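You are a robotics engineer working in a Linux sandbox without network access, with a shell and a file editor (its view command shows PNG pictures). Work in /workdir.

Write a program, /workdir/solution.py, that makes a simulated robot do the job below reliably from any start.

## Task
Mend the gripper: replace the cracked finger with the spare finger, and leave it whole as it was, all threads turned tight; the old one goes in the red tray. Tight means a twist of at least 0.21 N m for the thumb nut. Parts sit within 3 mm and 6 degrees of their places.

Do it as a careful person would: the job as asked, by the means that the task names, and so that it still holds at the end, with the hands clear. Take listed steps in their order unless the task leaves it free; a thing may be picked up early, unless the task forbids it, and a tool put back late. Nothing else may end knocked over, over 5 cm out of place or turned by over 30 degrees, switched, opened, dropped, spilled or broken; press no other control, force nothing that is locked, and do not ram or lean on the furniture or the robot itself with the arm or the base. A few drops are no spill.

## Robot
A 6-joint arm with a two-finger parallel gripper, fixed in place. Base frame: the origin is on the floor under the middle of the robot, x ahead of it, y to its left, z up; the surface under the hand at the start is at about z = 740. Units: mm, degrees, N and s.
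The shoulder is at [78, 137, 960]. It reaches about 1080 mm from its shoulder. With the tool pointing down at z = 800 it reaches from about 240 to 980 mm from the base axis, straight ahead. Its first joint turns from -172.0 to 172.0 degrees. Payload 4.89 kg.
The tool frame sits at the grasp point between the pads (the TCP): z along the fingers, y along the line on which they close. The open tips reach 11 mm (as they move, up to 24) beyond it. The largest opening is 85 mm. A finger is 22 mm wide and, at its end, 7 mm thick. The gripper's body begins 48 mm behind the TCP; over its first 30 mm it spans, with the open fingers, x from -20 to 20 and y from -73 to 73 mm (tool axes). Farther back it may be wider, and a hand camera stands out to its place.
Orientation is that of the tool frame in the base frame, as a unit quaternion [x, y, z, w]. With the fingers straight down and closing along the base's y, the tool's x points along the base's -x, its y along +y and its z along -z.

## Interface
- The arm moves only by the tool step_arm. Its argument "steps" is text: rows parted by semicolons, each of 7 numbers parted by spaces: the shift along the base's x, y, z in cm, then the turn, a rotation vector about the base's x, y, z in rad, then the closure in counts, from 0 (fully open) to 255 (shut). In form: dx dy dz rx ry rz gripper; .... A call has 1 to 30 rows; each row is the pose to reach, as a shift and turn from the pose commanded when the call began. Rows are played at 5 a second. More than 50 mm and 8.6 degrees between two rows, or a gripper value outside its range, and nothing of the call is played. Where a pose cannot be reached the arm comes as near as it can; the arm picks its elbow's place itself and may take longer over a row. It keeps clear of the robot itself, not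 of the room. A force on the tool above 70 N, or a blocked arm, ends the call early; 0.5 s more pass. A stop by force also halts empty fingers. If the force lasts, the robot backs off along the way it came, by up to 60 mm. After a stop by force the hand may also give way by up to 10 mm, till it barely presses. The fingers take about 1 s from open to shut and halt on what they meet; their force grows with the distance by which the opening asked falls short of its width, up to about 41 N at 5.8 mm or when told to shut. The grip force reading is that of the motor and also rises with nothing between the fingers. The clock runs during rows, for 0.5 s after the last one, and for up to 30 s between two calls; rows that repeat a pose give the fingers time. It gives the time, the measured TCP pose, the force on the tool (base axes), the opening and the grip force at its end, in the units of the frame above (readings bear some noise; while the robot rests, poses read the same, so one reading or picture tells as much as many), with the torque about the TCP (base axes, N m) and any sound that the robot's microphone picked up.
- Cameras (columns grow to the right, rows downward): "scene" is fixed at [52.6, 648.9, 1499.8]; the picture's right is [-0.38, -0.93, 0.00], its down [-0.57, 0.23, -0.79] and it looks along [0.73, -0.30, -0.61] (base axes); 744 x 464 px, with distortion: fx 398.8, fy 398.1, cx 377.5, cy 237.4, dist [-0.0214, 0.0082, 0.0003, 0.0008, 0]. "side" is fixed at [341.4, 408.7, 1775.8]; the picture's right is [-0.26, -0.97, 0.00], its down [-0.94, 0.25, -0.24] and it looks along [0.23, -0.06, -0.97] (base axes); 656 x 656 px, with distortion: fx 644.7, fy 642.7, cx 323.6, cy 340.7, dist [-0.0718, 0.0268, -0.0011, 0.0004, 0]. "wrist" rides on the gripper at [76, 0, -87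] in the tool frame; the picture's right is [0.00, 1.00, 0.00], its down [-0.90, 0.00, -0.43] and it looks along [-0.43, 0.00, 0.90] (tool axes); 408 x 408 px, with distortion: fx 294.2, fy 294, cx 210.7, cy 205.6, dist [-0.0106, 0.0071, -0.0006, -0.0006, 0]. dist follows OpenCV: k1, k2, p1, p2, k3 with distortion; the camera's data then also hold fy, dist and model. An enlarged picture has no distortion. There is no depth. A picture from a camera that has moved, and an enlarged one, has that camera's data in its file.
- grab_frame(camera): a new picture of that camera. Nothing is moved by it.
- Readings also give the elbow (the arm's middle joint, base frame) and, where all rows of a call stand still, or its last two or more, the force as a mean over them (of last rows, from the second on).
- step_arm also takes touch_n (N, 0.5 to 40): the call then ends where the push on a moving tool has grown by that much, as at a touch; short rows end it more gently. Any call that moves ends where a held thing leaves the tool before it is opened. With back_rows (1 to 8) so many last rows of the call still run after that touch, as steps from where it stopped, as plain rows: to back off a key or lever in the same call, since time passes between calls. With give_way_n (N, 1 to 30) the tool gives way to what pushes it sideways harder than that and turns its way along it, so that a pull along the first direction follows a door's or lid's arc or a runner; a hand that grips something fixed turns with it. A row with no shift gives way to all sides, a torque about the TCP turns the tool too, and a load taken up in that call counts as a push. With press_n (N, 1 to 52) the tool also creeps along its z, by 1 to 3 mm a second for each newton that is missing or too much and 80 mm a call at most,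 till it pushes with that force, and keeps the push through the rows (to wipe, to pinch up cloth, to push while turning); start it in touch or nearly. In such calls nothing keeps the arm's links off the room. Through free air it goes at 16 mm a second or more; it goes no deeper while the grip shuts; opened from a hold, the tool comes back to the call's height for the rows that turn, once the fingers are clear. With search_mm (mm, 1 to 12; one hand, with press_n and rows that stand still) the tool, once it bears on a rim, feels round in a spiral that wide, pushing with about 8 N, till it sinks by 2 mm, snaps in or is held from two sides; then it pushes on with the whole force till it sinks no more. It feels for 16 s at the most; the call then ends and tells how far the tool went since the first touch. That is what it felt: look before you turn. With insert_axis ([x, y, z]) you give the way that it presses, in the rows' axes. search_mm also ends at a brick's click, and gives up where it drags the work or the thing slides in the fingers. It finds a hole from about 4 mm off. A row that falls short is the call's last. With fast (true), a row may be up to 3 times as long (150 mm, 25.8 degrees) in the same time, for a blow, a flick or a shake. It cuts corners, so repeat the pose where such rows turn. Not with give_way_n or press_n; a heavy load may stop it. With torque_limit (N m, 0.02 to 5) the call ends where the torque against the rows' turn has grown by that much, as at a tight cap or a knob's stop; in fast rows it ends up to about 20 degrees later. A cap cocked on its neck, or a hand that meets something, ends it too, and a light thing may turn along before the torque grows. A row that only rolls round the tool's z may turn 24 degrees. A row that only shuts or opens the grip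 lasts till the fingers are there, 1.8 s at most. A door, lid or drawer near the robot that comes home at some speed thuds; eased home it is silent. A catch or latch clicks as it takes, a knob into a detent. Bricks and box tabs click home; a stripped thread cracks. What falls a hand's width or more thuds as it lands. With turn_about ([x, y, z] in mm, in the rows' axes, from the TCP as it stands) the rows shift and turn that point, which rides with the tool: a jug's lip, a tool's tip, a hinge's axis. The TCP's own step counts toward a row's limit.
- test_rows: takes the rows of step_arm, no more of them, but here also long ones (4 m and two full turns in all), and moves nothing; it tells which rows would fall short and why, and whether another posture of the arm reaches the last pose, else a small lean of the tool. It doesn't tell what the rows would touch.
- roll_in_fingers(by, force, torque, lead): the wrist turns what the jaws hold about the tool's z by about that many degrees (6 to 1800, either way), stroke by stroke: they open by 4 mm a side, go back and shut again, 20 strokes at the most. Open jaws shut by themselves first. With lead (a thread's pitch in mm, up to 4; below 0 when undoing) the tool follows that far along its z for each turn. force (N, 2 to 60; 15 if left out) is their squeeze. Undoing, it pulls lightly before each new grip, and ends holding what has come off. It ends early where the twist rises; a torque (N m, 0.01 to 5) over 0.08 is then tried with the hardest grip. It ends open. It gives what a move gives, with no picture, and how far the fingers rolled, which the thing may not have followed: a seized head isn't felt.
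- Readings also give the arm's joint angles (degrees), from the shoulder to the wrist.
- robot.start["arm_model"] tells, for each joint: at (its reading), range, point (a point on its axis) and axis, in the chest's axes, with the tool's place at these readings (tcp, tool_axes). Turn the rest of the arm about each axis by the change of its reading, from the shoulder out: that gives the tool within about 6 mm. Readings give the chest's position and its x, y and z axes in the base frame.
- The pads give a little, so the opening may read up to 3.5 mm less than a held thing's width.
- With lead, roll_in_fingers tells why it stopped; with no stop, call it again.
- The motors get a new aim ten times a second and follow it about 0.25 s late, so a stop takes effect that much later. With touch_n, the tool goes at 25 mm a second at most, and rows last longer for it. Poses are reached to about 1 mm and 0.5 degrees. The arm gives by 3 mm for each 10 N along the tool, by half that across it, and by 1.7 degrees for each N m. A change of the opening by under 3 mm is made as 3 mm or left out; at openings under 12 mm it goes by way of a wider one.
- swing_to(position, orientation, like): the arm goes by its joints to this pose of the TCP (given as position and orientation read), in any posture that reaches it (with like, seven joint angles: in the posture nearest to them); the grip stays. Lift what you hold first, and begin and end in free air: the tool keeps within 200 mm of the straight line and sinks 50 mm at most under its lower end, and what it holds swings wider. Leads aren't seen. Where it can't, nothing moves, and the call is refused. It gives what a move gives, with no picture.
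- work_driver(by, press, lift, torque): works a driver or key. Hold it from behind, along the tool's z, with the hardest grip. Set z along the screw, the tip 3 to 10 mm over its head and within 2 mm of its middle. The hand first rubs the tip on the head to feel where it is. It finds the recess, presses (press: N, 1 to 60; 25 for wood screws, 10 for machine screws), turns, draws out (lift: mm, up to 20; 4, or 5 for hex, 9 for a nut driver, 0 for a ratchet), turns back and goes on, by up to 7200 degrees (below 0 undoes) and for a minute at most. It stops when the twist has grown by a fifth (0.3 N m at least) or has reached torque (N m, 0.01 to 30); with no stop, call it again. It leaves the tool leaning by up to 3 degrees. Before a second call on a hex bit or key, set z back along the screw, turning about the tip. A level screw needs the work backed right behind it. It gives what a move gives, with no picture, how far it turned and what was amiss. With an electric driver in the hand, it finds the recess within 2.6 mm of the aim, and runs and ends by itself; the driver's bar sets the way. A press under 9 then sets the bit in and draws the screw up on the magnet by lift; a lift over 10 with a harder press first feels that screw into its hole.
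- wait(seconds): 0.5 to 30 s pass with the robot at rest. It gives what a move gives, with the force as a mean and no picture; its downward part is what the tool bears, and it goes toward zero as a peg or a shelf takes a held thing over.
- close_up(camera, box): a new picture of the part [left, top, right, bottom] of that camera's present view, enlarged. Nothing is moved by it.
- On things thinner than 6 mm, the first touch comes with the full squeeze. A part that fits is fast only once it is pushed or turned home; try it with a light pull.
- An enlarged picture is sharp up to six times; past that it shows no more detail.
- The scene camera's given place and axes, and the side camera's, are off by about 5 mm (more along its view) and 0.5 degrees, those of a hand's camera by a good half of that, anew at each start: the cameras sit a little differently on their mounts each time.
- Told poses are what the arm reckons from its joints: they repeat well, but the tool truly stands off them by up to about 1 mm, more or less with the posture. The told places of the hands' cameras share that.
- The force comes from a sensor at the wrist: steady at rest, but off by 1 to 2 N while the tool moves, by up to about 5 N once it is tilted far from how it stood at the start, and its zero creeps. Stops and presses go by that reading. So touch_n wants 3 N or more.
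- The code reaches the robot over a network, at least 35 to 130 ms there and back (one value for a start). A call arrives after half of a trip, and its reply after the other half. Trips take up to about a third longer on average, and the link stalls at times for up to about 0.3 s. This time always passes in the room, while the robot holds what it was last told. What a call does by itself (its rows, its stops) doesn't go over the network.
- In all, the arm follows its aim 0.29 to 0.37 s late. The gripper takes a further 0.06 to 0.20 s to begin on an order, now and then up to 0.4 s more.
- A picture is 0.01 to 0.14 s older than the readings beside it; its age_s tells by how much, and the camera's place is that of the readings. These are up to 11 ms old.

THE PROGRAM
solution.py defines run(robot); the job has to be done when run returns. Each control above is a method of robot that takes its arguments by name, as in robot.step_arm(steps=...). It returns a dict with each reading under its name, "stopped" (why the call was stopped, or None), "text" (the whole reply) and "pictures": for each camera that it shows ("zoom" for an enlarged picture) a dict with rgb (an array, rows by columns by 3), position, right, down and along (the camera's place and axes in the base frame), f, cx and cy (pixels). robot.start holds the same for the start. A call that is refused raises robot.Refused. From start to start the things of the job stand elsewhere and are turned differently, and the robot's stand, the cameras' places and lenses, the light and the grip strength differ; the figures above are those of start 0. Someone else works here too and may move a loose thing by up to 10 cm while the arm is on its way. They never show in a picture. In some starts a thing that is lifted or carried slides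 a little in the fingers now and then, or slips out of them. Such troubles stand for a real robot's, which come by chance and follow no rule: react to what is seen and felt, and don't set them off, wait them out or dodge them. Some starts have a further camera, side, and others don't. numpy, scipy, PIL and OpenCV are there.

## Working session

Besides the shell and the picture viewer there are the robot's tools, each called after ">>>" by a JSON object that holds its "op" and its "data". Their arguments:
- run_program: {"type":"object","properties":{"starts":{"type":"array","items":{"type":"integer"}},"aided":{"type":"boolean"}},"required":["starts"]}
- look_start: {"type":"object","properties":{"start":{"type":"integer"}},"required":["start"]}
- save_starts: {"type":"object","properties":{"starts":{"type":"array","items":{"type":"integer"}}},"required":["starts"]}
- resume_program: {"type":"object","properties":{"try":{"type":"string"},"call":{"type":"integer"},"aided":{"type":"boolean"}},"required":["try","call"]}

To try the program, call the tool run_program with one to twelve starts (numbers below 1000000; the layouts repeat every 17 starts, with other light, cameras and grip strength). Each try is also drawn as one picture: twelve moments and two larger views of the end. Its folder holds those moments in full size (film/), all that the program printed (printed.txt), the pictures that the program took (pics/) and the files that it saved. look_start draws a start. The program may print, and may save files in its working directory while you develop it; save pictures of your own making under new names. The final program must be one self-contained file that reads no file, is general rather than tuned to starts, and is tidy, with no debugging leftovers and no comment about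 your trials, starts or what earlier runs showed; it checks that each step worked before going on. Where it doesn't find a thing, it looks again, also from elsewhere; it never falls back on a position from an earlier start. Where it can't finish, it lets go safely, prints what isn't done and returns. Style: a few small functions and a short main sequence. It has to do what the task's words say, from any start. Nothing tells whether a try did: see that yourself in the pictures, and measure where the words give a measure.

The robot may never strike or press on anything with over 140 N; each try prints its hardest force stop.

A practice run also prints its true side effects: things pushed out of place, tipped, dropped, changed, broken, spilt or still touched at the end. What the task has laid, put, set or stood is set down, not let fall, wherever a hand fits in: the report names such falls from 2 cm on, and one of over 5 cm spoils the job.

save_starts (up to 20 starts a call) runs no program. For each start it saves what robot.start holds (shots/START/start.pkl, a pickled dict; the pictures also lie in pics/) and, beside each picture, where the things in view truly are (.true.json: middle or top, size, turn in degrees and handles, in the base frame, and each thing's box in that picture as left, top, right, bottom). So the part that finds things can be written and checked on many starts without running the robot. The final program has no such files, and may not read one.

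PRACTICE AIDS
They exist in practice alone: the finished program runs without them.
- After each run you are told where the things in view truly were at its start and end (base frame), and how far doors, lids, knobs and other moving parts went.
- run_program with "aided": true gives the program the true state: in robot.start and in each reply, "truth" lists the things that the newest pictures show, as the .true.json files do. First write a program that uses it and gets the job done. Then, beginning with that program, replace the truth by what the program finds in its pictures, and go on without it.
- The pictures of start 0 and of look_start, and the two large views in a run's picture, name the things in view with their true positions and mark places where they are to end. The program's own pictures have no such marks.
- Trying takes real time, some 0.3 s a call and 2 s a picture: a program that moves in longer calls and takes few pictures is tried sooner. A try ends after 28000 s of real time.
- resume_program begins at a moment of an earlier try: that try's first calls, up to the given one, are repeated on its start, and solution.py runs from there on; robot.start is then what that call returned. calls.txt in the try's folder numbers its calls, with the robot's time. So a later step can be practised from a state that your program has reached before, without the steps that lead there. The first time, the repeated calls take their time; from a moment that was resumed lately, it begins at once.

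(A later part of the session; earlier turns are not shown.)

```bash
cd /workdir && cat src/c_hand.py src/z_dev.py build.sh
```

```text
# ---------------------------------------------------------------- moving

class Hand:
    """The robot's hand: where it is, what it holds, what stands round it, how it moves and what it sees."""

    def __init__(self, robot):
        self.robot, self.reading = robot, robot.start
        self.origin = at(z=TABLE)
        self.mount = inv(self.origin @ self.pose) @ camera_of(robot.start["pictures"]["wrist"])
        self.shoulder = np.add(robot.start["chest position"], robot.start["arm_model"]["point"][0]) - (0, 0, TABLE)
        self.aim, self.opening = self.pose, 85
        self.places = {}                    # the pose of each part that is known to stand upright
        self.parking = {}                   # where each part can be put down
        self.misses = 0                     # how many grips have failed in a row
        self.part = self.held = None        # the part last gripped, and its pose in the tool's frame

    @property
    def pose(self):
        turn = Rotation.from_quat(self.reading["orientation"]).as_rotvec(degrees=True)
        return inv(self.origin) @ frame(self.reading["position"], turn)

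    @property
    def twist(self):
        return self.reading["moment"][2]

    @property
    def holding(self):
        return self.reading["gripper_width"] > self.opening + 4

    @property
    def facing(self):
        """The yaw along the rail that leaves the wrist most freedom."""
        return 180 * int(self.posture(at(z=100) @ DOWN)[0] > 90)

    def surroundings(self, but=None):
        return sum((part.shape.placed(pose) for part, pose in self.places.items() if part != but), FRAME)

    def work_in(self, pose):
        """Give all poses from now on in the frame of this one."""
        self.origin = self.origin @ pose
        self.aim, self.shoulder = inv(pose) @ self.aim, apply(inv(pose), self.shoulder)

    def posture(self, pose):
        """The arm's heading, the last joint's angle and the arm's stretch with the tool at that pose."""
        wrist = apply(pose, (0, 0, -242)) - self.shoulder
        heading = np.degrees(np.arctan2(wrist[1], wrist[0]) - np.arcsin(127 / max(norm(wrist[:2]), 127)))
        side = at(yaw=heading)[:3, 1]
        stretch = norm(wrist - 127 * side - 100 * unit(np.cross(pose[:3, 2], side)))
        return heading, wrap(heading - yaw_of(pose @ DOWN)), stretch

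    def within_reach(self, pose):
        """The pose, leaning outward as far as the arm needs to get there."""
        pose = pose.copy()
        for _ in range(30):
            heading, _, stretch = self.posture(pose)
            if stretch < 806:
                break
            pose[:3, :3] = frame(turn=-at(yaw=heading)[:3, 1])[:3, :3] @ pose[:3, :3]
        return pose

    def path(self, start, end, step, turn_step):
        """Even steps from start to end, turning the way that the last joint allows."""
        (heading0, roll0, _), (heading1, roll1, _) = self.posture(start), self.posture(end)
        spin = wrap(heading1 - heading0) - (roll1 - roll0)
        lean, shift = turn_of(at(yaw=-spin) @ end @ inv(start)), end[:3, 3] - start[:3, 3]
        if norm(shift[:2]) + norm(lean) > 0.05 or abs(shift[2]) > 2 or tilt_of(start @ DOWN) > 1:
            turn_step = min(turn_step, 8)
        count = int(max(norm(shift) / step, (abs(spin) + norm(lean)) / turn_step)) + 1
        poses = [at(yaw=spin * k / count) @ frame(turn=lean * k / count) @ start for k in range(1, count + 1)]
        for k, pose in enumerate(poses, 1):
            pose[:3, 3] = start[:3, 3] + shift * k / count
        return poses

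    def row(self, pose, opening):
        axes = self.origin[:3, :3]
        shift = axes @ (pose[:3, 3] - self.aim[:3, 3]) / 10
        turn = np.radians(axes @ turn_of(pose @ inv(self.aim)))
        return " ".join(f"{value:.5f}" for value in (*shift, *turn)) + f" {np.clip((86 - opening) / 0.337, 0, 255):.0f}"

    def move(self, *stops, step=36, turn_step=23, **limits):
        """Go through the stops, each a pose or an opening. Returns False if something ended the move early."""
        rows, pose, opening = [], self.aim, self.opening
        for stop in stops:
            if np.ndim(stop):
                rows += [(between, opening) for between in self.path(pose, stop, step, turn_step)]
            else:
                rows.append((pose, stop))
            pose, opening = rows[-1]
        while rows:
            call = []
            while rows and len(call) < 30 and norm(turn_of(rows[0][0] @ inv(self.aim))) < 155:
                call.append(rows.pop(0))
            self.reading = self.robot.step_arm(steps="; ".join(self.row(*row) for row in call), **limits)
            self.aim, self.opening = call[-1]
            if self.reading["stopped"]:
                self.aim = self.pose
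                return False
        return True

    def align(self, goal):
        """Go to the goal in free air, and take out what the arm misses it by."""
        for _ in range(2):
            self.aim = self.pose
            self.move(goal, goal, step=15, turn_step=5)
            miss = inv(goal) @ self.pose
            if norm(miss[:3, 3]) < 0.3 and norm(turn_of(miss)) < 0.15:
                break

    def route(self, goal):
        """The corners of a way to the goal that keeps in front of the rail and the leaflet."""
        lane = [at(y=min(LANE - pose[1, 3], 0)) @ pose for pose in (self.aim, goal)]
        return [self.aim, *lane, goal] if abs(goal[0, 3] - self.aim[0, 3]) > 60 else [self.aim, goal]

    def travel(self, goal):
        """Take the empty hand to the goal, above all the parts."""
        corners = [at(z=max(CLEAR - pose[2, 3], 0)) @ pose for pose in self.route(goal)]
        if not self.move(*map(self.within_reach, corners + [goal] * 3)):
            raise Trouble("the hand's way is blocked")

    def carry(self, goal):
        """Take the held part gently to over its goal, no higher than it needs to clear what is on the way."""
        load = apply(self.held, self.part.shape.points[::5])
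        points, things = np.vstack([load, hand_shape(self.reading["gripper_width"]).points]), self.surroundings()

        def least_height(pose):
            lifts = LOW - apply(pose, load)[:, 2].min() + np.arange(0, 120, 3)
            room = things.distance(apply(pose, points) + lifts[:, None, None] * (0, 0, 1)).min(1)
            return pose[2, 3] + max(lifts[room < MARGIN] + 3, default=lifts[0])

        corners = self.route(self.within_reach(goal @ inv(self.held)))
        poses = [self.aim] + [pose for leg in zip(corners, corners[1:]) for pose in self.path(*leg, 15.9, 7.9)]
        heights = maximum_filter1d([least_height(pose) for pose in poses], 3)
        stops = [self.within_reach(at(z=height - pose[2, 3]) @ pose) for pose, height in zip(poses, heights)]
        if not (self.move(*stops, step=17) and self.holding):
            raise Setback(f"the {self.part.name} did not get to its place")

    def look(self, part=None, point=None, radius=55):
        """The wrist camera's view, enlarged round the point if one is given.

        With a part given, what the other things hide of it is left out.
        """
        if point is None:
            picture = self.robot.grab_frame(camera="wrist")["pictures"]["wrist"]
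        else:
            lens = self.robot.start["pictures"]["wrist"]
            local = apply(inv(self.pose @ self.mount), point)
            size = lens["rgb"].shape[0]
            half = int(np.clip(lens["f"] * radius / local[2], size / 12, size / 2))
            middle = np.array([lens["cx"], lens["cy"]]) + lens["f"] * local[:2] / local[2]
            column, row = (int(value) for value in np.clip(middle, half, size - half))
            picture = self.robot.close_up(camera="wrist", box=[column - half, row - half, column + half, row + half])
            picture = picture["pictures"]["zoom"]
        jaws = Body(hand_shape(self.reading["gripper_width"]).planes[:-1]).placed(self.pose)
        return View(picture, self.pose @ self.mount, jaws + self.surroundings(part) + LEAFLET if part else jaws)


# ---- development logger (not part of the final program)
from builtins import print as _print
import pickle as _pk, time as _tm, traceback as _tb, sys as _sys
np.set_printoptions(precision=2, suppress=True, linewidth=220)
_LOG = open('log.txt', 'w'); _VIEWS = []; _T0 = _tm.time(); _H = [None]; _CALLS = []; _REPLAY = None
def _log(*a):
    _print(*a, file=_LOG); _LOG.flush()
def _p(T):
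    return 'None' if T is None else '[%.2f %.2f %.2f | yaw %.2f zx %.2f zy %.2f]' % (*T[:3, 3], yaw_of(T), np.degrees(np.arcsin(T[0, 2])), np.degrees(np.arcsin(T[1, 2])))
def _who(n=2):
    f = _sys._getframe(n); names = []
    while f and len(names) < 3:
        if not f.f_code.co_name.startswith(('_', '<')): names.append(f.f_code.co_name)
        f = f.f_back
    return '/'.join(reversed(names))
class _Robot:
    def __init__(s, r): s.r = r; s.n = 0; s.Refused = r.Refused; s.truth = None; s.old = []; s.start = r.start
    def replay(s, path, n):
        calls = _pk.load(open(path, 'rb')); s.start = calls[0]; s.old = calls[1:n + 1]
    def __getattr__(s, k):
        def _call(**kw):
            s.n += 1
            h = _H[0]
            if s.n <= len(s.old):
                ok, r = s.old[s.n - 1]; assert ok == k, (s.n, ok, k)
            else: r = getattr(s.r, k)(**kw)
            _CALLS.append((k, r))
            if k == 'step_arm':
                T = inv(h.origin) @ frame(r['position'], Rotation.from_quat(r['orientation']).as_rotvec(degrees=True))
                extra = [l for l in r['text'].split('\n') if any(w in l for w in ('sound', 'heard', 'short', 'thud', 'click'))]
                _log('%d t%.0f %s r%d %s %s F%s M%s w%.1f g%.0f %s %s' % (s.n, r['time_s'], _who(), kw['steps'].count(';') + 1, {a: b for a, b in kw.items() if a != 'steps'} or '', _p(T @ DOWN), r['ft_force'], r['moment'], r['gripper_width'], r['grasp_force'], 'STOP ' + str(r['stopped']) if r['stopped'] else '', extra or ''))
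            elif 'pictures' in r:
                t = r.get('truth'); s.truth = t['things'] if isinstance(t, dict) else t
                pic = list(r['pictures'].values())[0]
                _VIEWS.append(dict(n=s.n, who=_who(), pic={a: b for a, b in pic.items() if a != 'rgb'}, origin=h.origin, mount=h.mount, tool=h.pose, width=h.reading['gripper_width'], truth=s.truth, places={p.name: q for p, q in h.places.items()}))
                cv2.imwrite('x_%03d.png' % s.n, pic['rgb'][:, :, ::-1])
                _log('%d %s %s' % (s.n, k, _who()))
            return r
        return _call
_init = Hand.__init__
def _hand_init(s, robot):
    _H[0] = s; _init(s, robot)
Hand.__init__ = _hand_init
def _truth(name, near):
    h = _H[0]; out = []
    for t in h.robot.truth or []:
        if t['name'] in name:
            c = apply(inv(h.origin), t['centre']); out.append((norm(c - near), 'truth centre %s yaw %.0f tilt %s z %s' % (c, wrap(t['yaw'] - yaw_of(h.origin)), t['tilt'], np.subtract(t['foot_top_z'], TABLE))))
    return min(out)[1] if out else ''
_best_fit = best_fit
def best_fit(part, guesses, views, slack, *a, **k):
    t = _tm.time(); pose = _best_fit(part, guesses, views, slack, *a, **k)
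    _VIEWS[-1].setdefault('fits', []).append(dict(part=part.name, guesses=guesses, slack=slack, pose=pose, views=len(views)))
    _log('    fit %s %s tilt %.0f agree %s (%.1fs) %s' % (part.name, _p(pose), -1 if pose is None else tilt_of(pose), np.array([view.agreement(part.shape, part.tone, guesses[0] if pose is None else pose) for view in views]), _tm.time() - t, _truth(part.name, guesses[0][:3, 3])))
    return pose
def _traced(name):
    f = globals()[name]
    def _g(*a, **k):
        _log('>> %s %s real %.0f' % (name, [x.name if hasattr(x, 'name') else _p(x) if np.shape(x) == (4, 4) else '' for x in a[1:]], _tm.time() - _T0))
        r = f(*a, **k)
        _log('<< %s %s' % (name, _p(_H[0].held @ DOWN) if name in ('check_grip', 'grasp') else _p(r) if isinstance(r, np.ndarray) and r.shape == (4, 4) else r))
        if name == 'find_parking': _log('   ', [_p(q) for q in _H[0].parking.values()])
        if name == 'calibrate': _log('   origin', _p(_H[0].origin), 'mount', _H[0].mount[:3, 3], turn_of(_H[0].mount))
        return r
    globals()[name] = _g
for _n in 'find_rail calibrate find_parking tray_place search grasp turn_up check_grip lower is_seated take_off discard put_on screw_on run_down tighten'.split():
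    if _n in globals(): _traced(_n)
def print(*a):
    _log('!!', *a); _print(*a)
_run = run
def run(robot):
    r = _Robot(robot)
    if _REPLAY: r.replay(*_REPLAY)
    try: _run(r)
    except Exception: _log(_tb.format_exc()); _print(_tb.format_exc()[-200:])
    finally:
        _pk.dump(_VIEWS, open('views.pkl', 'wb')); _pk.dump([r.start] + _CALLS, open('calls.pkl', 'wb')); print('calls', r.n, 'sim', _H[0].reading['time_s'], 'real %.0f' % (_tm.time() - _T0))
#!/bin/sh
cd /workdir
cat src/a_geometry.py src/b_vision.py src/c_hand.py src/d_job.py > core.py
if [ "$1" = final ]; then cp core.py solution.py; else cat core.py src/z_dev.py > solution.py; fi
python -m py_compile solution.py && wc -l solution.py
```

```bash
cd /workdir && cat src/d_job.py
```

```text
# ---------------------------------------------------------------- finding the way round the bench

def above(pose, height):
    """The tool pointing down at that height over a pose, closing along its y."""
    return pose @ at(z=height) @ DOWN


def find_rail(hand):
    """Find the rail, work in its frame from now on, and return the cracked finger's place along it."""
    def swing(place, yaw):
        start, end = (complex(*(point[:2] - hand.shoulder[:2])) for point in (hand.aim[:3, 3], place))
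        arc = [start * (end / start) ** share for share in np.linspace(0, 1, 2 + int(3 * abs(np.angle(end / start))))]
        stops = [at(*(hand.shoulder[:2] + (z.real, z.imag)), 350, np.angle(z, deg=True)) @ DOWN for z in arc[1:-1]]
        hand.move(at(z=max(350 - hand.aim[2, 3], 0)) @ hand.aim, *stops,
                  *[hand.within_reach(at(*place[:2], 350, yaw) @ DOWN)] * 2)

    def as_told(picture):
        return View(picture, inv(hand.origin) @ camera_of(picture))

    views = [as_told(picture) for picture in hand.robot.start["pictures"].values()]
    for bearing in (0, 40, -40, 80, -80, 120, -120, None):
        score, rail, slot = max((spot_rail(view, hand.shoulder) for view in views), key=lambda found: found[0])
        for _ in range(2):
            if score > 2.8:
                swing(apply(rail, (0, -50, 0)), yaw_of(rail) + 90)
                view = hand.look()
                score, rail, slot = spot_rail(view, hand.shoulder)
                if score > 4.1:
                    hand.work_in(rail)
                    return slot
        if bearing is not None:
            swing(apply(at(yaw=bearing), (560, 0, 0)), bearing)
            views = [hand.look(), as_told(hand.robot.grab_frame(camera="scene")["pictures"]["scene"])]
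    raise Trouble("the gripper's rail was not found")


def calibrate(hand):
    """Look at both nuts from several sides to fix the rail's frame and the camera's seat on the hand."""
    views, rail, mount = [hand.look()], np.eye(4), np.eye(4)
    rail, _ = fit(BOTH_NUTS, brass, at(z=NUT_SEAT), views, (5, 5, 0, 0, 0, 2), reaches=(10, 7, 5, 3))
    for stud, yaw, height in ((1, 90, 140), (1, 0, 85), (1, 180, 85), (0, 180, 85), (0, 0, 85), (0, 90, 140)):
        nut = rail @ at(STUDS[stud], yaw=yaw)
        hand.travel(above(nut, height))
        views.append(hand.look(point=apply(nut, (0, 0, 12))))
        rail, mount = fit(BOTH_NUTS, brass, rail, views, (4, 4, 0, 0, 0, 1), (2, 2, 2, 0.3, 0.3, 0.3))
    for view in views:
        view.camera = view.camera @ mount
    if np.median([view.agreement(BOTH_NUTS, brass, rail) for view in views]) < 0.6:
        raise Trouble("the thumb nuts could not be measured")
    hand.mount = hand.mount @ mount
    hand.work_in(rail @ at(z=-NUT_SEAT))


def survey(hand, x, y, part=None):
    """A wide view of the table round that place, with the hand on the side of the rail's middle."""
    yaw = 90 if abs(x) < 100 else 180 * (x > 0)
    hand.travel(at(x, min(y, 50), 270, yaw) @ at(-30) @ DOWN)
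    return hand.look(part)


def vantages(near):
    """Places from which to search the table, the nearest first."""
    places = [(x, y) for x in (-270, 0, 270) for y in (0, -220)]
    return [near[:2]] + sorted(places, key=lambda place: norm(place - near[:2]))


def bare_table(view):
    """The mask over GRID of where the view shows nothing but the table."""
    front = GRID[view.shows(GRID) & (GRID[..., 1] < LANE)]
    r0, g0, b0 = np.median(view.colours(view.pixels(front[None, ::7]))[0], axis=0)

    def table(r, g, b):
        tint = np.hypot(contrast(r, g) - contrast(r0, g0), contrast(g, b) - contrast(g0, b0))
        return (tint < 0.05) & (abs(contrast(g, g0)) < 0.22)

    return cv2.medianBlur(view.plan(table, 0).astype(np.uint8), 5) > 0


def find_parking(hand):
    """Choose a free place on the table for each part."""
    bare = np.any([bare_table(survey(hand, x, -200)) for x in (-160, 0, 160)], axis=0) & (GRID[..., 1] < LANE)
    for part, size, wish in ((PLATE, (450, 100), (0, -260)), (SPARE, (80, 80), (0, -150)),
                             (NUTS[0], (80, 80), (-110, -120)), (NUTS[1], (80, 80), (110, -120))):
        kernel = np.ones((size[1] // 2, size[0] // 2), np.uint8)
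        free = GRID[cv2.erode(bare.astype(np.uint8), kernel, borderValue=0) > 0]
        if not len(free):
            raise Trouble("there is no room on the table to put the parts down")
        place = free[norm(free[:, :2] - wish, axis=1).argmin()]
        bare &= (abs(GRID - place)[..., :2] > np.divide(size, 2) - 15).any(-1)
        hand.parking[part] = at(*place, hand.facing)
    hand.parking[CRACKED] = hand.parking[SPARE]


# ---------------------------------------------------------------- finding the parts

def close_look(hand, part, pose):
    return hand.look(part, None if part is PLATE else apply(pose, (0, 0, part.middle)))


def inspect(hand, part, guesses):
    """Look at a part from three sides. Returns its pose, or None if it isn't near any of the guesses."""
    x, y, _ = apply(guesses[0], (0, 0, part.middle))
    views = []
    for yaw in (180 - hand.facing, 90, hand.facing):
        hand.travel(above(at(x, min(y, 50), 0, yaw), CLEAR))
        views.append(close_look(hand, part, guesses[0]))
    return best_fit(part, guesses, views, (8, 8, 8, 5, 5, 10))


def resting(part, place, pitch, spin):
    """The pose of the part when it lies at that place, tipped over by the pitch."""
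    pose = pitched(-pitch) @ at(z=-part.middle, yaw=spin)
    return place @ at(z=-part.shape.bottom(pose)) @ pose


def search(hand, part, near):
    """Look all over the table and the rail for a part, however it lies."""
    least, most = (6000, 30000) if part is PLATE else (250, 4000)
    hand.move(85)
    for x, y in vantages(near):
        view = survey(hand, x, y, part)
        for level, zone in ((0, True), (PLATE_SEAT, (abs(GRID[..., :2]) < (230, 45)).all(-1))):
            patches = blobs(view.plan(part.tone, level) & zone, least, most)
            for patch in sorted(patches, key=lambda patch: norm(patch.mean(0) - near)):
                outline = view.seen_at(patch + (0, 0, level), level + part.middle * 0.8)[:, :2]
                middle, (length, width), yaw = cv2.minAreaRect(outline.astype(np.float32))
                place = at(*middle, level, yaw + 90 * (width > length))
                tries = ([at(x) for x in (0, -22, 22, -44, 44, -66, 66)] if part is PLATE
                         else [at(yaw=turn) for turn in range(0, 360, 45)])
                pose = inspect(hand, part, [resting(part, place @ one, *rest) for rest in part.rests for one in tries])
                if pose is not None:
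                    return pose
    raise Trouble(f"the {part.name} was not found")


def locate(hand, part):
    """The part's pose. One that is not held in place by the rail is looked at anew."""
    pose = hand.places.pop(part, None)
    if pose is None:
        return search(hand, part, hand.pose[:3, 3])
    if pose[2, 3] > FINGER_SEAT - 5:
        return pose
    tool, width = grip_on(part, pose, grip_frames(hand, part, pose)[0])
    hand.move(width + 18)
    hand.travel(at(z=70) @ tool)
    seen = best_fit(part, [pose], [close_look(hand, part, pose)], (6, 6, 1, 0, 0, 10))
    return search(hand, part, pose[:3, 3]) if seen is None else seen


def find_tray(hand):
    """The outline of the red tray, and the view that shows it."""
    for x, y in vantages(np.array([-230, 0])):
        view = survey(hand, x, y, CRACKED)
        patches = blobs(view.plan(red, 20), 6000, 20000)
        if patches:
            return cv2.convexHull(max(patches, key=len)[:, :2].astype(np.float32)), view
    raise Trouble("the red tray was not found")


def ease(hand, part, tool, points):
    """How much room the points on the tool have at that pose, less what counts against the arm's posture."""
    room = (hand.surroundings(part) + LEAFLET).distance(apply(tool, points)).min()
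    roll, swing = hand.posture(tool)[1], wrap(yaw_of(tool @ DOWN) - hand.facing)
    return min(room, 14) - abs(swing) / 100 - 100 * (abs(roll) > 165)


def tray_place(hand, rim):
    """Where the cracked finger can stand in the red tray, clear of the tray's rim and with room for the hand."""
    held = inv(above(at(), 38))
    points = np.vstack([hand_shape(32).points[::3], apply(held, CRACKED.shape.points[::8])])
    margins = {tuple(spot): cv2.pointPolygonTest(rim, tuple(spot), True) for spot in GRID[::3, ::3, :2].reshape(-1, 2)}
    least = min(max(margins.values()) - 1, 32)

    def merit(pose):
        tool = at(z=-40) @ hand.within_reach(at(z=40) @ pose @ inv(held))
        return ease(hand, CRACKED, tool, points) + min(margins[tuple(pose[:2, 3])], 46) - tilt_of(tool @ DOWN) / 2

    return max((at(*spot, TRAY_FLOOR, yaw) for spot, margin in margins.items() if margin > least
                for yaw in range(0, 360, 30)), key=merit)


# ---------------------------------------------------------------- handling the parts

def level_frame(hand, part, pose):
    """A level frame at the middle of a fallen part, whose top points against the frame's x."""
    yaw = np.degrees(np.arctan2(-pose[1, 2], -pose[0, 2])) if tilt_of(pose) < 160 else hand.facing
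    return at(*apply(pose, (0, 0, part.middle)), yaw)


def off_the_floor(tool, width, floor):
    return at(z=max(floor + 3 - hand_shape(width).bottom(tool), 0)) @ tool


def grip_on(part, pose, grip_frame, lean=0):
    """The tool's pose to grip the part along that frame's y, and the part's width between the pads."""
    tool = above(grip_frame @ pitched(lean), 11)
    points = apply(inv(tool) @ pose, part.shape.points)
    width = np.ptp(points[(abs(points[:, 0]) < 11) & (points[:, 2] < 23), 1])
    return off_the_floor(tool, width, part.shape.bottom(pose)), width


def grip_frames(hand, part, pose):
    """The frames in which the part can be gripped from above, the easiest first."""
    def merit(grip_frame):
        tool, width = grip_on(part, pose, grip_frame)
        return ease(hand, part, tool, hand_shape(width + 18).points)

    if tilt_of(pose) < UPRIGHT:
        frames = [pose @ at(z=part.middle, yaw=spin) for spin in range(0, 360, 60 if part in NUTS else 180)]
    else:
        frames = [level_frame(hand, part, pose) @ at(yaw=spin) for spin in (0, 180, 90, 270)]
    merits = [merit(grip_frame) + 5 * (tilt_of(pose) >= UPRIGHT and k < 2) for k, grip_frame in enumerate(frames)]
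    return [frames[k] for k in np.argsort(merits)[::-1] if merits[k] > min(0, max(merits) - 1)]


def grasp(hand, part, pose, tool, width):
    """Come down over the part at that pose and close on it."""
    hover = at(z=np.ptp(apply(pose, part.shape.points)[:, 2]) + 6) @ tool
    hand.move(width + 18)
    hand.travel(hover)
    hand.align(hand.within_reach(hover))
    hand.move(hand.within_reach(tool), step=5, touch_n=8)
    if hand.pose[2, 3] < tool[2, 3] + 3:
        hand.move(width - 10, hand.aim)
        if abs(hand.reading["gripper_width"] - width) < 3.5:
            hand.part, hand.held, hand.misses = part, inv(hand.aim) @ pose, 0
            return
    hand.misses += 1
    release(hand, width + 18)
    raise Setback(f"the {part.name} could not be gripped")


def release(hand, opening):
    hand.move(opening, hand.aim, at(z=45) @ hand.aim, step=15)


def lower(hand, goal, force):
    """Lower the held part toward the goal till it touches. Returns how far short it stops."""
    tool = hand.within_reach(goal @ inv(hand.held))
    hand.align(at(z=hand.aim[2, 3] - tool[2, 3]) @ tool)
    if hand.holding:
        hand.move(at(z=-8) @ tool, step=2.5, touch_n=force)
    if not hand.holding:
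        raise Setback(f"the {hand.part.name} slipped out of the fingers")
    return hand.pose[2, 3] - tool[2, 3]


def set_down(hand, goal):
    hand.carry(goal)
    lower(hand, goal, 5)
    release(hand, hand.reading["gripper_width"] + 18)
    if tilt_of(goal) < UPRIGHT:
        hand.places[hand.part] = goal


def turn_up(hand, part, pose, grip_frame):
    """Bring a fallen part a step nearer to upright: first to a free place and into line, then a quarter turn up."""
    place, lying = hand.parking[SPARE], level_frame(hand, part, pose)
    offset = inv(place) @ lying
    ready = norm(offset[:2, 3]) < 35 and abs(yaw_of(offset)) < 25
    grip_frame, lean, turn = (lying, -30, min(tilt_of(pose), 90)) if ready else (grip_frame, 0, 0)
    goal = place @ pitched(turn) @ inv(grip_frame) @ pose
    goal = at(z=-part.shape.bottom(goal)) @ goal
    tool, width = grip_on(part, pose, grip_frame, lean)
    grasp(hand, part, pose, pose @ inv(goal) @ off_the_floor(goal @ inv(pose) @ tool, width, 0), width)
    set_down(hand, goal)
    hand.places.pop(part, None)


def fetch(hand, part):
    """Find a part, stand it up if it has fallen over, and grip it; another way after each miss."""
    for _ in range(7):
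        pose = locate(hand, part)
        frames = grip_frames(hand, part, pose)
        grip_frame = frames[hand.misses % len(frames)]
        if tilt_of(pose) < UPRIGHT:
            pose = grip_frame @ at(z=-part.middle)
            return grasp(hand, part, pose, *grip_on(part, pose, grip_frame))
        turn_up(hand, part, pose, grip_frame)
    raise Trouble(f"the {part.name} does not stand up")


def check_grip(hand):
    """See whether the held part has slid or turned in the fingers, and allow for it."""
    part, tool, held = hand.part, hand.pose, hand.held
    guesses = [tool @ frame((x, 0, z), (0, pitch, 0)) @ held
               for pitch in (0, -15, 15) for x, z in ((0, 0), (0, 7), (-7, 0), (7, 0), (0, 14))]
    pose = best_fit(part, guesses, [close_look(hand, part, tool @ held)], (5, 0.6, 5, 0.5, 8, 0.5))
    if pose is not None:
        change = inv(tool @ held) @ pose
        if part is not SPARE or norm(change[:3, 3]) > 2.2 or norm(turn_of(change)) > 3.5:
            hand.held = held @ change


def insert(hand, seat, force):
    """Put the held part into a seat that fits it closely."""
    for offset in ((0, 0), (0, 0), (1.2, 0), (-1.2, 0), (0, 1), (0, -1)):
        hand.carry(seat)
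        check_grip(hand)
        if lower(hand, seat @ at(*offset), force) < 3.5:
            return
    raise Setback(f"the {hand.part.name} does not go into its place")


def is_seated(hand, part, seat):
    pose = inspect(hand, part, [seat])
    if pose is None:
        return False
    hand.places[part], miss = pose, inv(seat) @ pose
    return norm(miss[:2, 3]) < 2.6 and miss[2, 3] < 2 and norm(turn_of(miss)) < 5


# ---------------------------------------------------------------- the threads

def regrip(hand, axis, angle):
    """The stops to let go of the nut, turn the hand to that angle about its axis and grip again."""
    here = yaw_of(inv(axis) @ hand.aim @ DOWN)
    return 40, above(axis @ at(yaw=here), 0), *[above(axis @ at(yaw=angle), 0)] * 2, 19


def unscrew(hand, nut, seat):
    """Turn the nut off its stud and end up holding it."""
    lead = PITCH * 2 * SWING / 360
    grasp(hand, nut, seat, above(seat, NUT_HOLD), 29)
    del hand.places[nut]
    for stroke in range(32):
        axis = seat @ at(z=NUT_HOLD + min(stroke * lead, THREAD))
        end = above(axis @ at(yaw=SWING), lead)
        whole = hand.move(*regrip(hand, axis, -SWING), end, at(z=3) @ end)
        if whole and not hand.holding:
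            raise Setback(f"the {nut.name} slipped out of the fingers")
        if hand.pose[2, 3] > end[2, 3] + 2 and hand.move(at(z=15) @ end, step=4, touch_n=8) and hand.holding:
            return
    release(hand, 40)
    raise Trouble(f"the {nut.name} does not come off")


def run_down(hand, seat):
    """Run the held nut, which rests on the stud's tip, down its thread. Returns whether it came to a stop."""
    lead = PITCH * 2 * SWING / 360
    hand.move(seat @ at(z=THREAD - 1, yaw=-SWING) @ inv(hand.held), turn_step=8)
    for stroke in range(32):
        axis = seat @ at(z=NUT_HOLD + max(THREAD - stroke * lead, 0))
        hand.move(*regrip(hand, axis, SWING))
        if not hand.holding:
            return False
        slack = hand.twist
        hand.move(above(axis @ at(yaw=-SWING), -1), turn_step=23 if stroke < 15 else 8, torque_limit=0.12)
        if hand.twist > slack + 0.1:
            return True
    return False


def tighten(hand, seat):
    """Turn the gripped nut on in small steps till it is tight."""
    axis = seat @ at(z=NUT_HOLD)
    hand.move(40, hand.aim)
    slack = hand.twist
    hand.move(*regrip(hand, axis, SWING))
    for _ in range(60):
        if yaw_of(inv(axis) @ hand.aim @ DOWN) < 4 - SWING:
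            hand.move(*regrip(hand, axis, SWING))
        hand.move(*[hand.aim @ at(yaw=4)] * 2)
        if hand.twist > slack + TIGHT:
            return True
    return False


# ---------------------------------------------------------------- the steps of the job

def take_off(hand, part, seat):
    """Take a nut or the plate off the rail and put it down on the table."""
    if part in NUTS and hand.places.get(part) is seat:
        unscrew(hand, part, seat)
    else:
        fetch(hand, part)
    set_down(hand, hand.parking[part])


def discard(hand):
    """Put the cracked finger into the red tray."""
    for placed in (False, True):
        rim, view = find_tray(hand)
        for patch in blobs(view.plan(grey, 20), 400, 4000):
            x, y, _ = patch.mean(0)
            if cv2.pointPolygonTest(rim, (x, y), True) > 12:
                hand.places.setdefault(CRACKED, at(x, y, TRAY_FLOOR))
                return
        if not placed:
            goal = tray_place(hand, rim)
            fetch(hand, CRACKED)
            set_down(hand, goal)
    raise Setback("the cracked finger is not in the red tray")


def put_on(hand, part, seat):
    """Put the spare finger or the plate into its seat on the rail."""
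    fetch(hand, part)
    insert(hand, seat, 9)
    release(hand, hand.reading["gripper_width"] + 18)
    if not is_seated(hand, part, seat):
        raise Setback(f"the {part.name} does not sit in its place")


def screw_on(hand, nut, seat):
    """Put a nut on its stud and turn it tight."""
    fetch(hand, nut)
    insert(hand, seat @ at(z=THREAD), 5)
    tight = run_down(hand, seat) and tighten(hand, seat)
    release(hand, 40)
    if not (tight and is_seated(hand, nut, seat)):
        raise Trouble(f"the {nut.name} is not tight on its seat")


def insist(hand, step, *arguments):
    """Do a step. After a setback, put down what is held and try again."""
    for _ in range(6):
        try:
            if hand.holding:
                set_down(hand, hand.parking[hand.part])
            return step(hand, *arguments)
        except Setback as setback:
            print(f"Setback: {setback}.")
    raise Trouble("it went wrong too often")


def get_ready(hand):
    """Find the gripper, the spare finger and room to work. Returns the seat of each part."""
    slot = find_rail(hand)
    calibrate(hand)
    seats = {nut: at(x, 0, NUT_SEAT, hand.facing) for nut, x in zip(NUTS, STUDS)}
    seats[PLATE], seats[CRACKED] = at(0, 0, PLATE_SEAT, hand.facing), at(slot, 0, FINGER_SEAT, hand.facing)
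    hand.places.update(seats)
    hand.places.update({SPARE._replace(name=f"finger at {x}"): at(x, 0, FINGER_SEAT) for x in SLOTS if x != slot})
    find_parking(hand)
    hand.places[SPARE] = search(hand, SPARE, np.array([270, 0, 0]))
    return seats


def run(robot):
    hand = Hand(robot)
    seats = get_ready(hand)
    for part in (*NUTS, PLATE):
        insist(hand, take_off, part, seats[part])
    insist(hand, discard)
    insist(hand, put_on, SPARE, seats[CRACKED])
    insist(hand, put_on, PLATE, seats[PLATE])
    for nut in NUTS:
        insist(hand, screw_on, nut, seats[nut])
    hand.travel(above(at(0, -150, 0, 90), 300))
```

```bash
cd /workdir && ls; cat off.py; cat e2.py; cat smoke.py; cat sub.py; ls runs 2>/dev/null | tail -30
```

```text
__pycache__
ana0.py
ana1.py
ana2.py
ana3.py
build.sh
core.py
e1.py
e2.py
g1.py
g2.py
geo0.py
lib0.py
mk.py
mont.py
off.py
old
pics
refit.py
runs
shots
smoke.py
solution.py
src
start0
sub.py
t1.py
t2.py
t3.py
t4.py
t5.py
v
vis.py
from core import *
import pickle,sys,time,glob
np.set_printoptions(precision=2,suppress=True,linewidth=200)
PARTS={p.name:p for p in (*NUTS,PLATE,SPARE,CRACKED)}
def part_of(n): return PARTS.get(n,SPARE._replace(name=n))
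def pp(T): return 'None' if T is None else '[%.2f %.2f %.2f | yaw %.2f zx %.2f zy %.2f]' % (*T[:3, 3], yaw_of(T), np.degrees(np.arcsin(T[0, 2])), np.degrees(np.arcsin(T[1, 2])))
def rundir(r): return glob.glob('runs/%03d_start%s'%(int(str(r).split(':')[0]),(str(r)+':*').split(':')[1]))[0]
def load(r):
    d=rundir(r); L={v['n']:v for v in pickle.load(open(d+'/views.pkl','rb'))}
    for v in L.values(): v['dir']=d
    return L
def view(v,mount=None,origin=None,part=None):
    pic=dict(v['pic'],rgb=cv2.imread(v['dir']+'/x_%03d.png'%v['n'])[:,:,::-1].copy())
    o=v['origin'] if origin is None else origin
    tool=inv(o)@v['origin']@v['tool']; B=Body(hand_shape(v['width']).planes[:-1]).placed(tool)
    if part: B=sum((part_of(n).shape.placed(q) for n,q in v['places'].items() if n!=part.name),B+FRAME+LEAFLET)
    V=View(pic,tool@(v['mount'] if mount is None else mount),B); V.rgb=pic['rgb']; V.tool=tool; return V
def fit_of(L,n):
    ks=list(L); i=ks.index(n)
    for j in range(3):
        if i+j<len(ks):
            for f in L[ks[i+j]].get('fits',[]):
                if f['views']>j: return f
def views_of(L,n,f):
    ks=list(L); i=ks.index(n); return [view(L[k],part=part_of(f['part'])) for k in ks[i+1-f['views']:i+1]]
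def draw(V,part,pose,label='',size=612):
    k=size/V.rgb.shape[0]; im=cv2.resize(V.rgb[:,:,::-1],(size,size),interpolation=cv2.INTER_CUBIC)
    if pose is not None:
        pts,found,_,ok=V.match(part.shape,part.tone,pose,3,True)
        for u in V.pixels(apply(pose,pts)): cv2.circle(im,tuple((((u+.5)*k-.5)*8).astype(int)),8,(0,0,255),-1,cv2.LINE_AA,3)
    cv2.putText(im,label,(5,18),0,0.55,(0,255,255),2); return im
def sheet(ims,cols,path='v/a.png'):
    ims=list(ims)
    while len(ims)%cols: ims.append(ims[0]*0)
    cv2.imwrite(path,np.vstack([np.hstack(ims[i:i+cols]) for i in range(0,len(ims),cols)]))
if __name__=='__main__':
    L=load(sys.argv[1]); size=int(sys.argv[2]); cols=int(sys.argv[3]); ims=[]
    for n in ([int(a) for a in sys.argv[4:]] or L):
        v=L[n]; f=fit_of(L,n); V=view(v,part=f and part_of(f['part']))
        ims.append(draw(V,f and PARTS[f['part']],f and (f['pose'] if f['pose'] is not None else f['guesses'][0]),'%d %s%s'%(n,v['who'].split('/')[-3],' FAIL' if f and f['pose'] is None else ''),size))
    sheet(ims,cols)
from off import *
def score(V,part,pose,creases=False):
    pts,found,normals,ok=V.match(part.shape,part.tone,pose,5,creases)
    if not len(pts): return 0
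    close=ok&(norm(V.pixels(apply(pose,pts))-found,axis=1)<1.5)
    side=(abs(normals[:,0])>abs(normals[:,1]))*2+(normals.sum(1)>0)
    return np.mean(np.bincount(side,close,4)/np.maximum(np.bincount(side,None,4),6))
for r in sys.argv[1:]:
  L=load(r)
  for n,v in L.items():
    if 'in_hand' not in v['who']: continue
    for f in v.get('fits',[]):
        V=view(v); part=PARTS[f['part']]; res=[]
        if part is NUT: continue
        for gi,g in enumerate(f['guesses']):
            for ri,re in enumerate([(4,3,2),(8,5,3,2),(16,11,7,5,3,2)]):
                p,_=fit(part.shape,part.tone,g,[V],f['slack'],reaches=re)
                h=inv(V.tool)@p@DOWN
                res.append((score(V,part,p),score(V,part,p,True),gi,ri,h[0,3],h[2,3],np.degrees(np.arcsin(h[0,2]))))
        res=np.array(res); fm=lambda a:'%.2f/%.2f g%d r%d x%.1f z%.1f p%.1f'%tuple(a)
        print(r,n,part.name[:6],'| first',fm(res[1]),'| best',fm(res[res[:,0].argmax()]),'| bestc',fm(res[(res[:,0]+res[:,1]).argmax()]))
"""Run solution.py against a kinematic stand-in that hands back recorded pictures; fits are faked after calibration."""
import pickle,runpy,os,sys,numpy as np,tempfile
from scipy.spatial.transform import Rotation as Ro
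C=pickle.load(open('/workdir/runs/012_start3/calls.pkl','rb')); os.chdir(tempfile.mkdtemp())
G={'__name__':'s'}; exec(compile(open('/workdir/solution.py').read(),'solution.py','exec'),G)
class R:
    start=C[0]; Refused=KeyError
    def __init__(s): s.n=0; s.r=dict(C[0]); s.k=0
    def step_arm(s,steps,**k):
        rows=np.array([x.split() for x in steps.split(';')],float); assert len(rows)<=30
        d=np.diff(np.vstack([np.zeros(7),rows]),axis=0); assert np.linalg.norm(d[:,:3],axis=1).max()<=5
        l=rows[-1]; w=86-.337*l[6]; s.k+=1
        if l[6]>125 and l[6]!=getattr(s,'g',0) or (l[6]>125 and getattr(s,'c',0)): pass
        s.r=dict(s.r,position=list(np.add(s.r['position'],l[:3]*10)),orientation=list((Ro.from_rotvec(l[3:6])*Ro.from_quat(s.r['orientation'])).as_quat()),stopped=None,text='')
        h=G['_H'][0] if '_H' in G else None
        fr=sys._getframe(1); names=set()
        while fr: names.add(fr.f_code.co_name); fr=fr.f_back
        if w<getattr(s,'w',90)-15 and names&{'grasp','unscrew','run_down','tighten'} and w<40: s.c=1
        elif w>getattr(s,'w',90)+1: s.c=0
        s.w=w; s.r['gripper_width']=w+10*getattr(s,'c',0)
        if 'touch_n' in k and 'lower' in names: s.r['position'][2]+=8; s.r['stopped']='touch'
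        s.r['moment']=[0,0,0.5 if ('torque_limit' in k or ('tighten' in names and len(rows)==2 and s.c)) else 0]
        return s.r
    def pic(s,kind):
        who={f.name for f in __import__('traceback').extract_stack()}
        if 'find_tray' in who: return C[115][1]
        if 'search' in who and kind=='grab_frame': return C[133][1]
        while s.n<24:
            s.n+=1
            if C[s.n][0]==kind: return C[s.n][1]
        return C[23 if kind=='grab_frame' else 17][1]
    def grab_frame(s,**k): return s.pic('grab_frame')
    def close_up(s,**k): return s.pic('close_up')
    def wait(s,**k): return s.r
name='_best_fit' if '_best_fit' in G else 'best_fit'; real=G[name]
def fake(part,guesses,views,slack,*a,**k): real(part,guesses[:1],views,slack,*a,**k); return guesses[0]
G[name]=fake
if len(sys.argv)>1: exec(sys.argv[1],G)
G['run'](R())
if os.path.exists('log.txt'): os.system("grep -c . log.txt; grep -A30 Traceback log.txt | tail -8; grep '^>> [tdps]' log.txt | cut -c1-40 | tr '\\n' ';'")
def sub(path,*pairs):
    s=open(path).read()
    for a,b in pairs:
        assert s.count(a)==1,(path,s.count(a),a)
        s=s.replace(a,b)
    open(path,'w').write(s)
002_start0
003_start0
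004_start0
005_start0
006_start0
007_start0
008_start0
011_start2
012_start1
012_start3
012_start5
013_start0
013_start1
013_start3
013_start4
013_start5
013_start6
013_start7
013_start8
014_start0
014_start1
014_start3
014_start5
014_start6
014_start8
```

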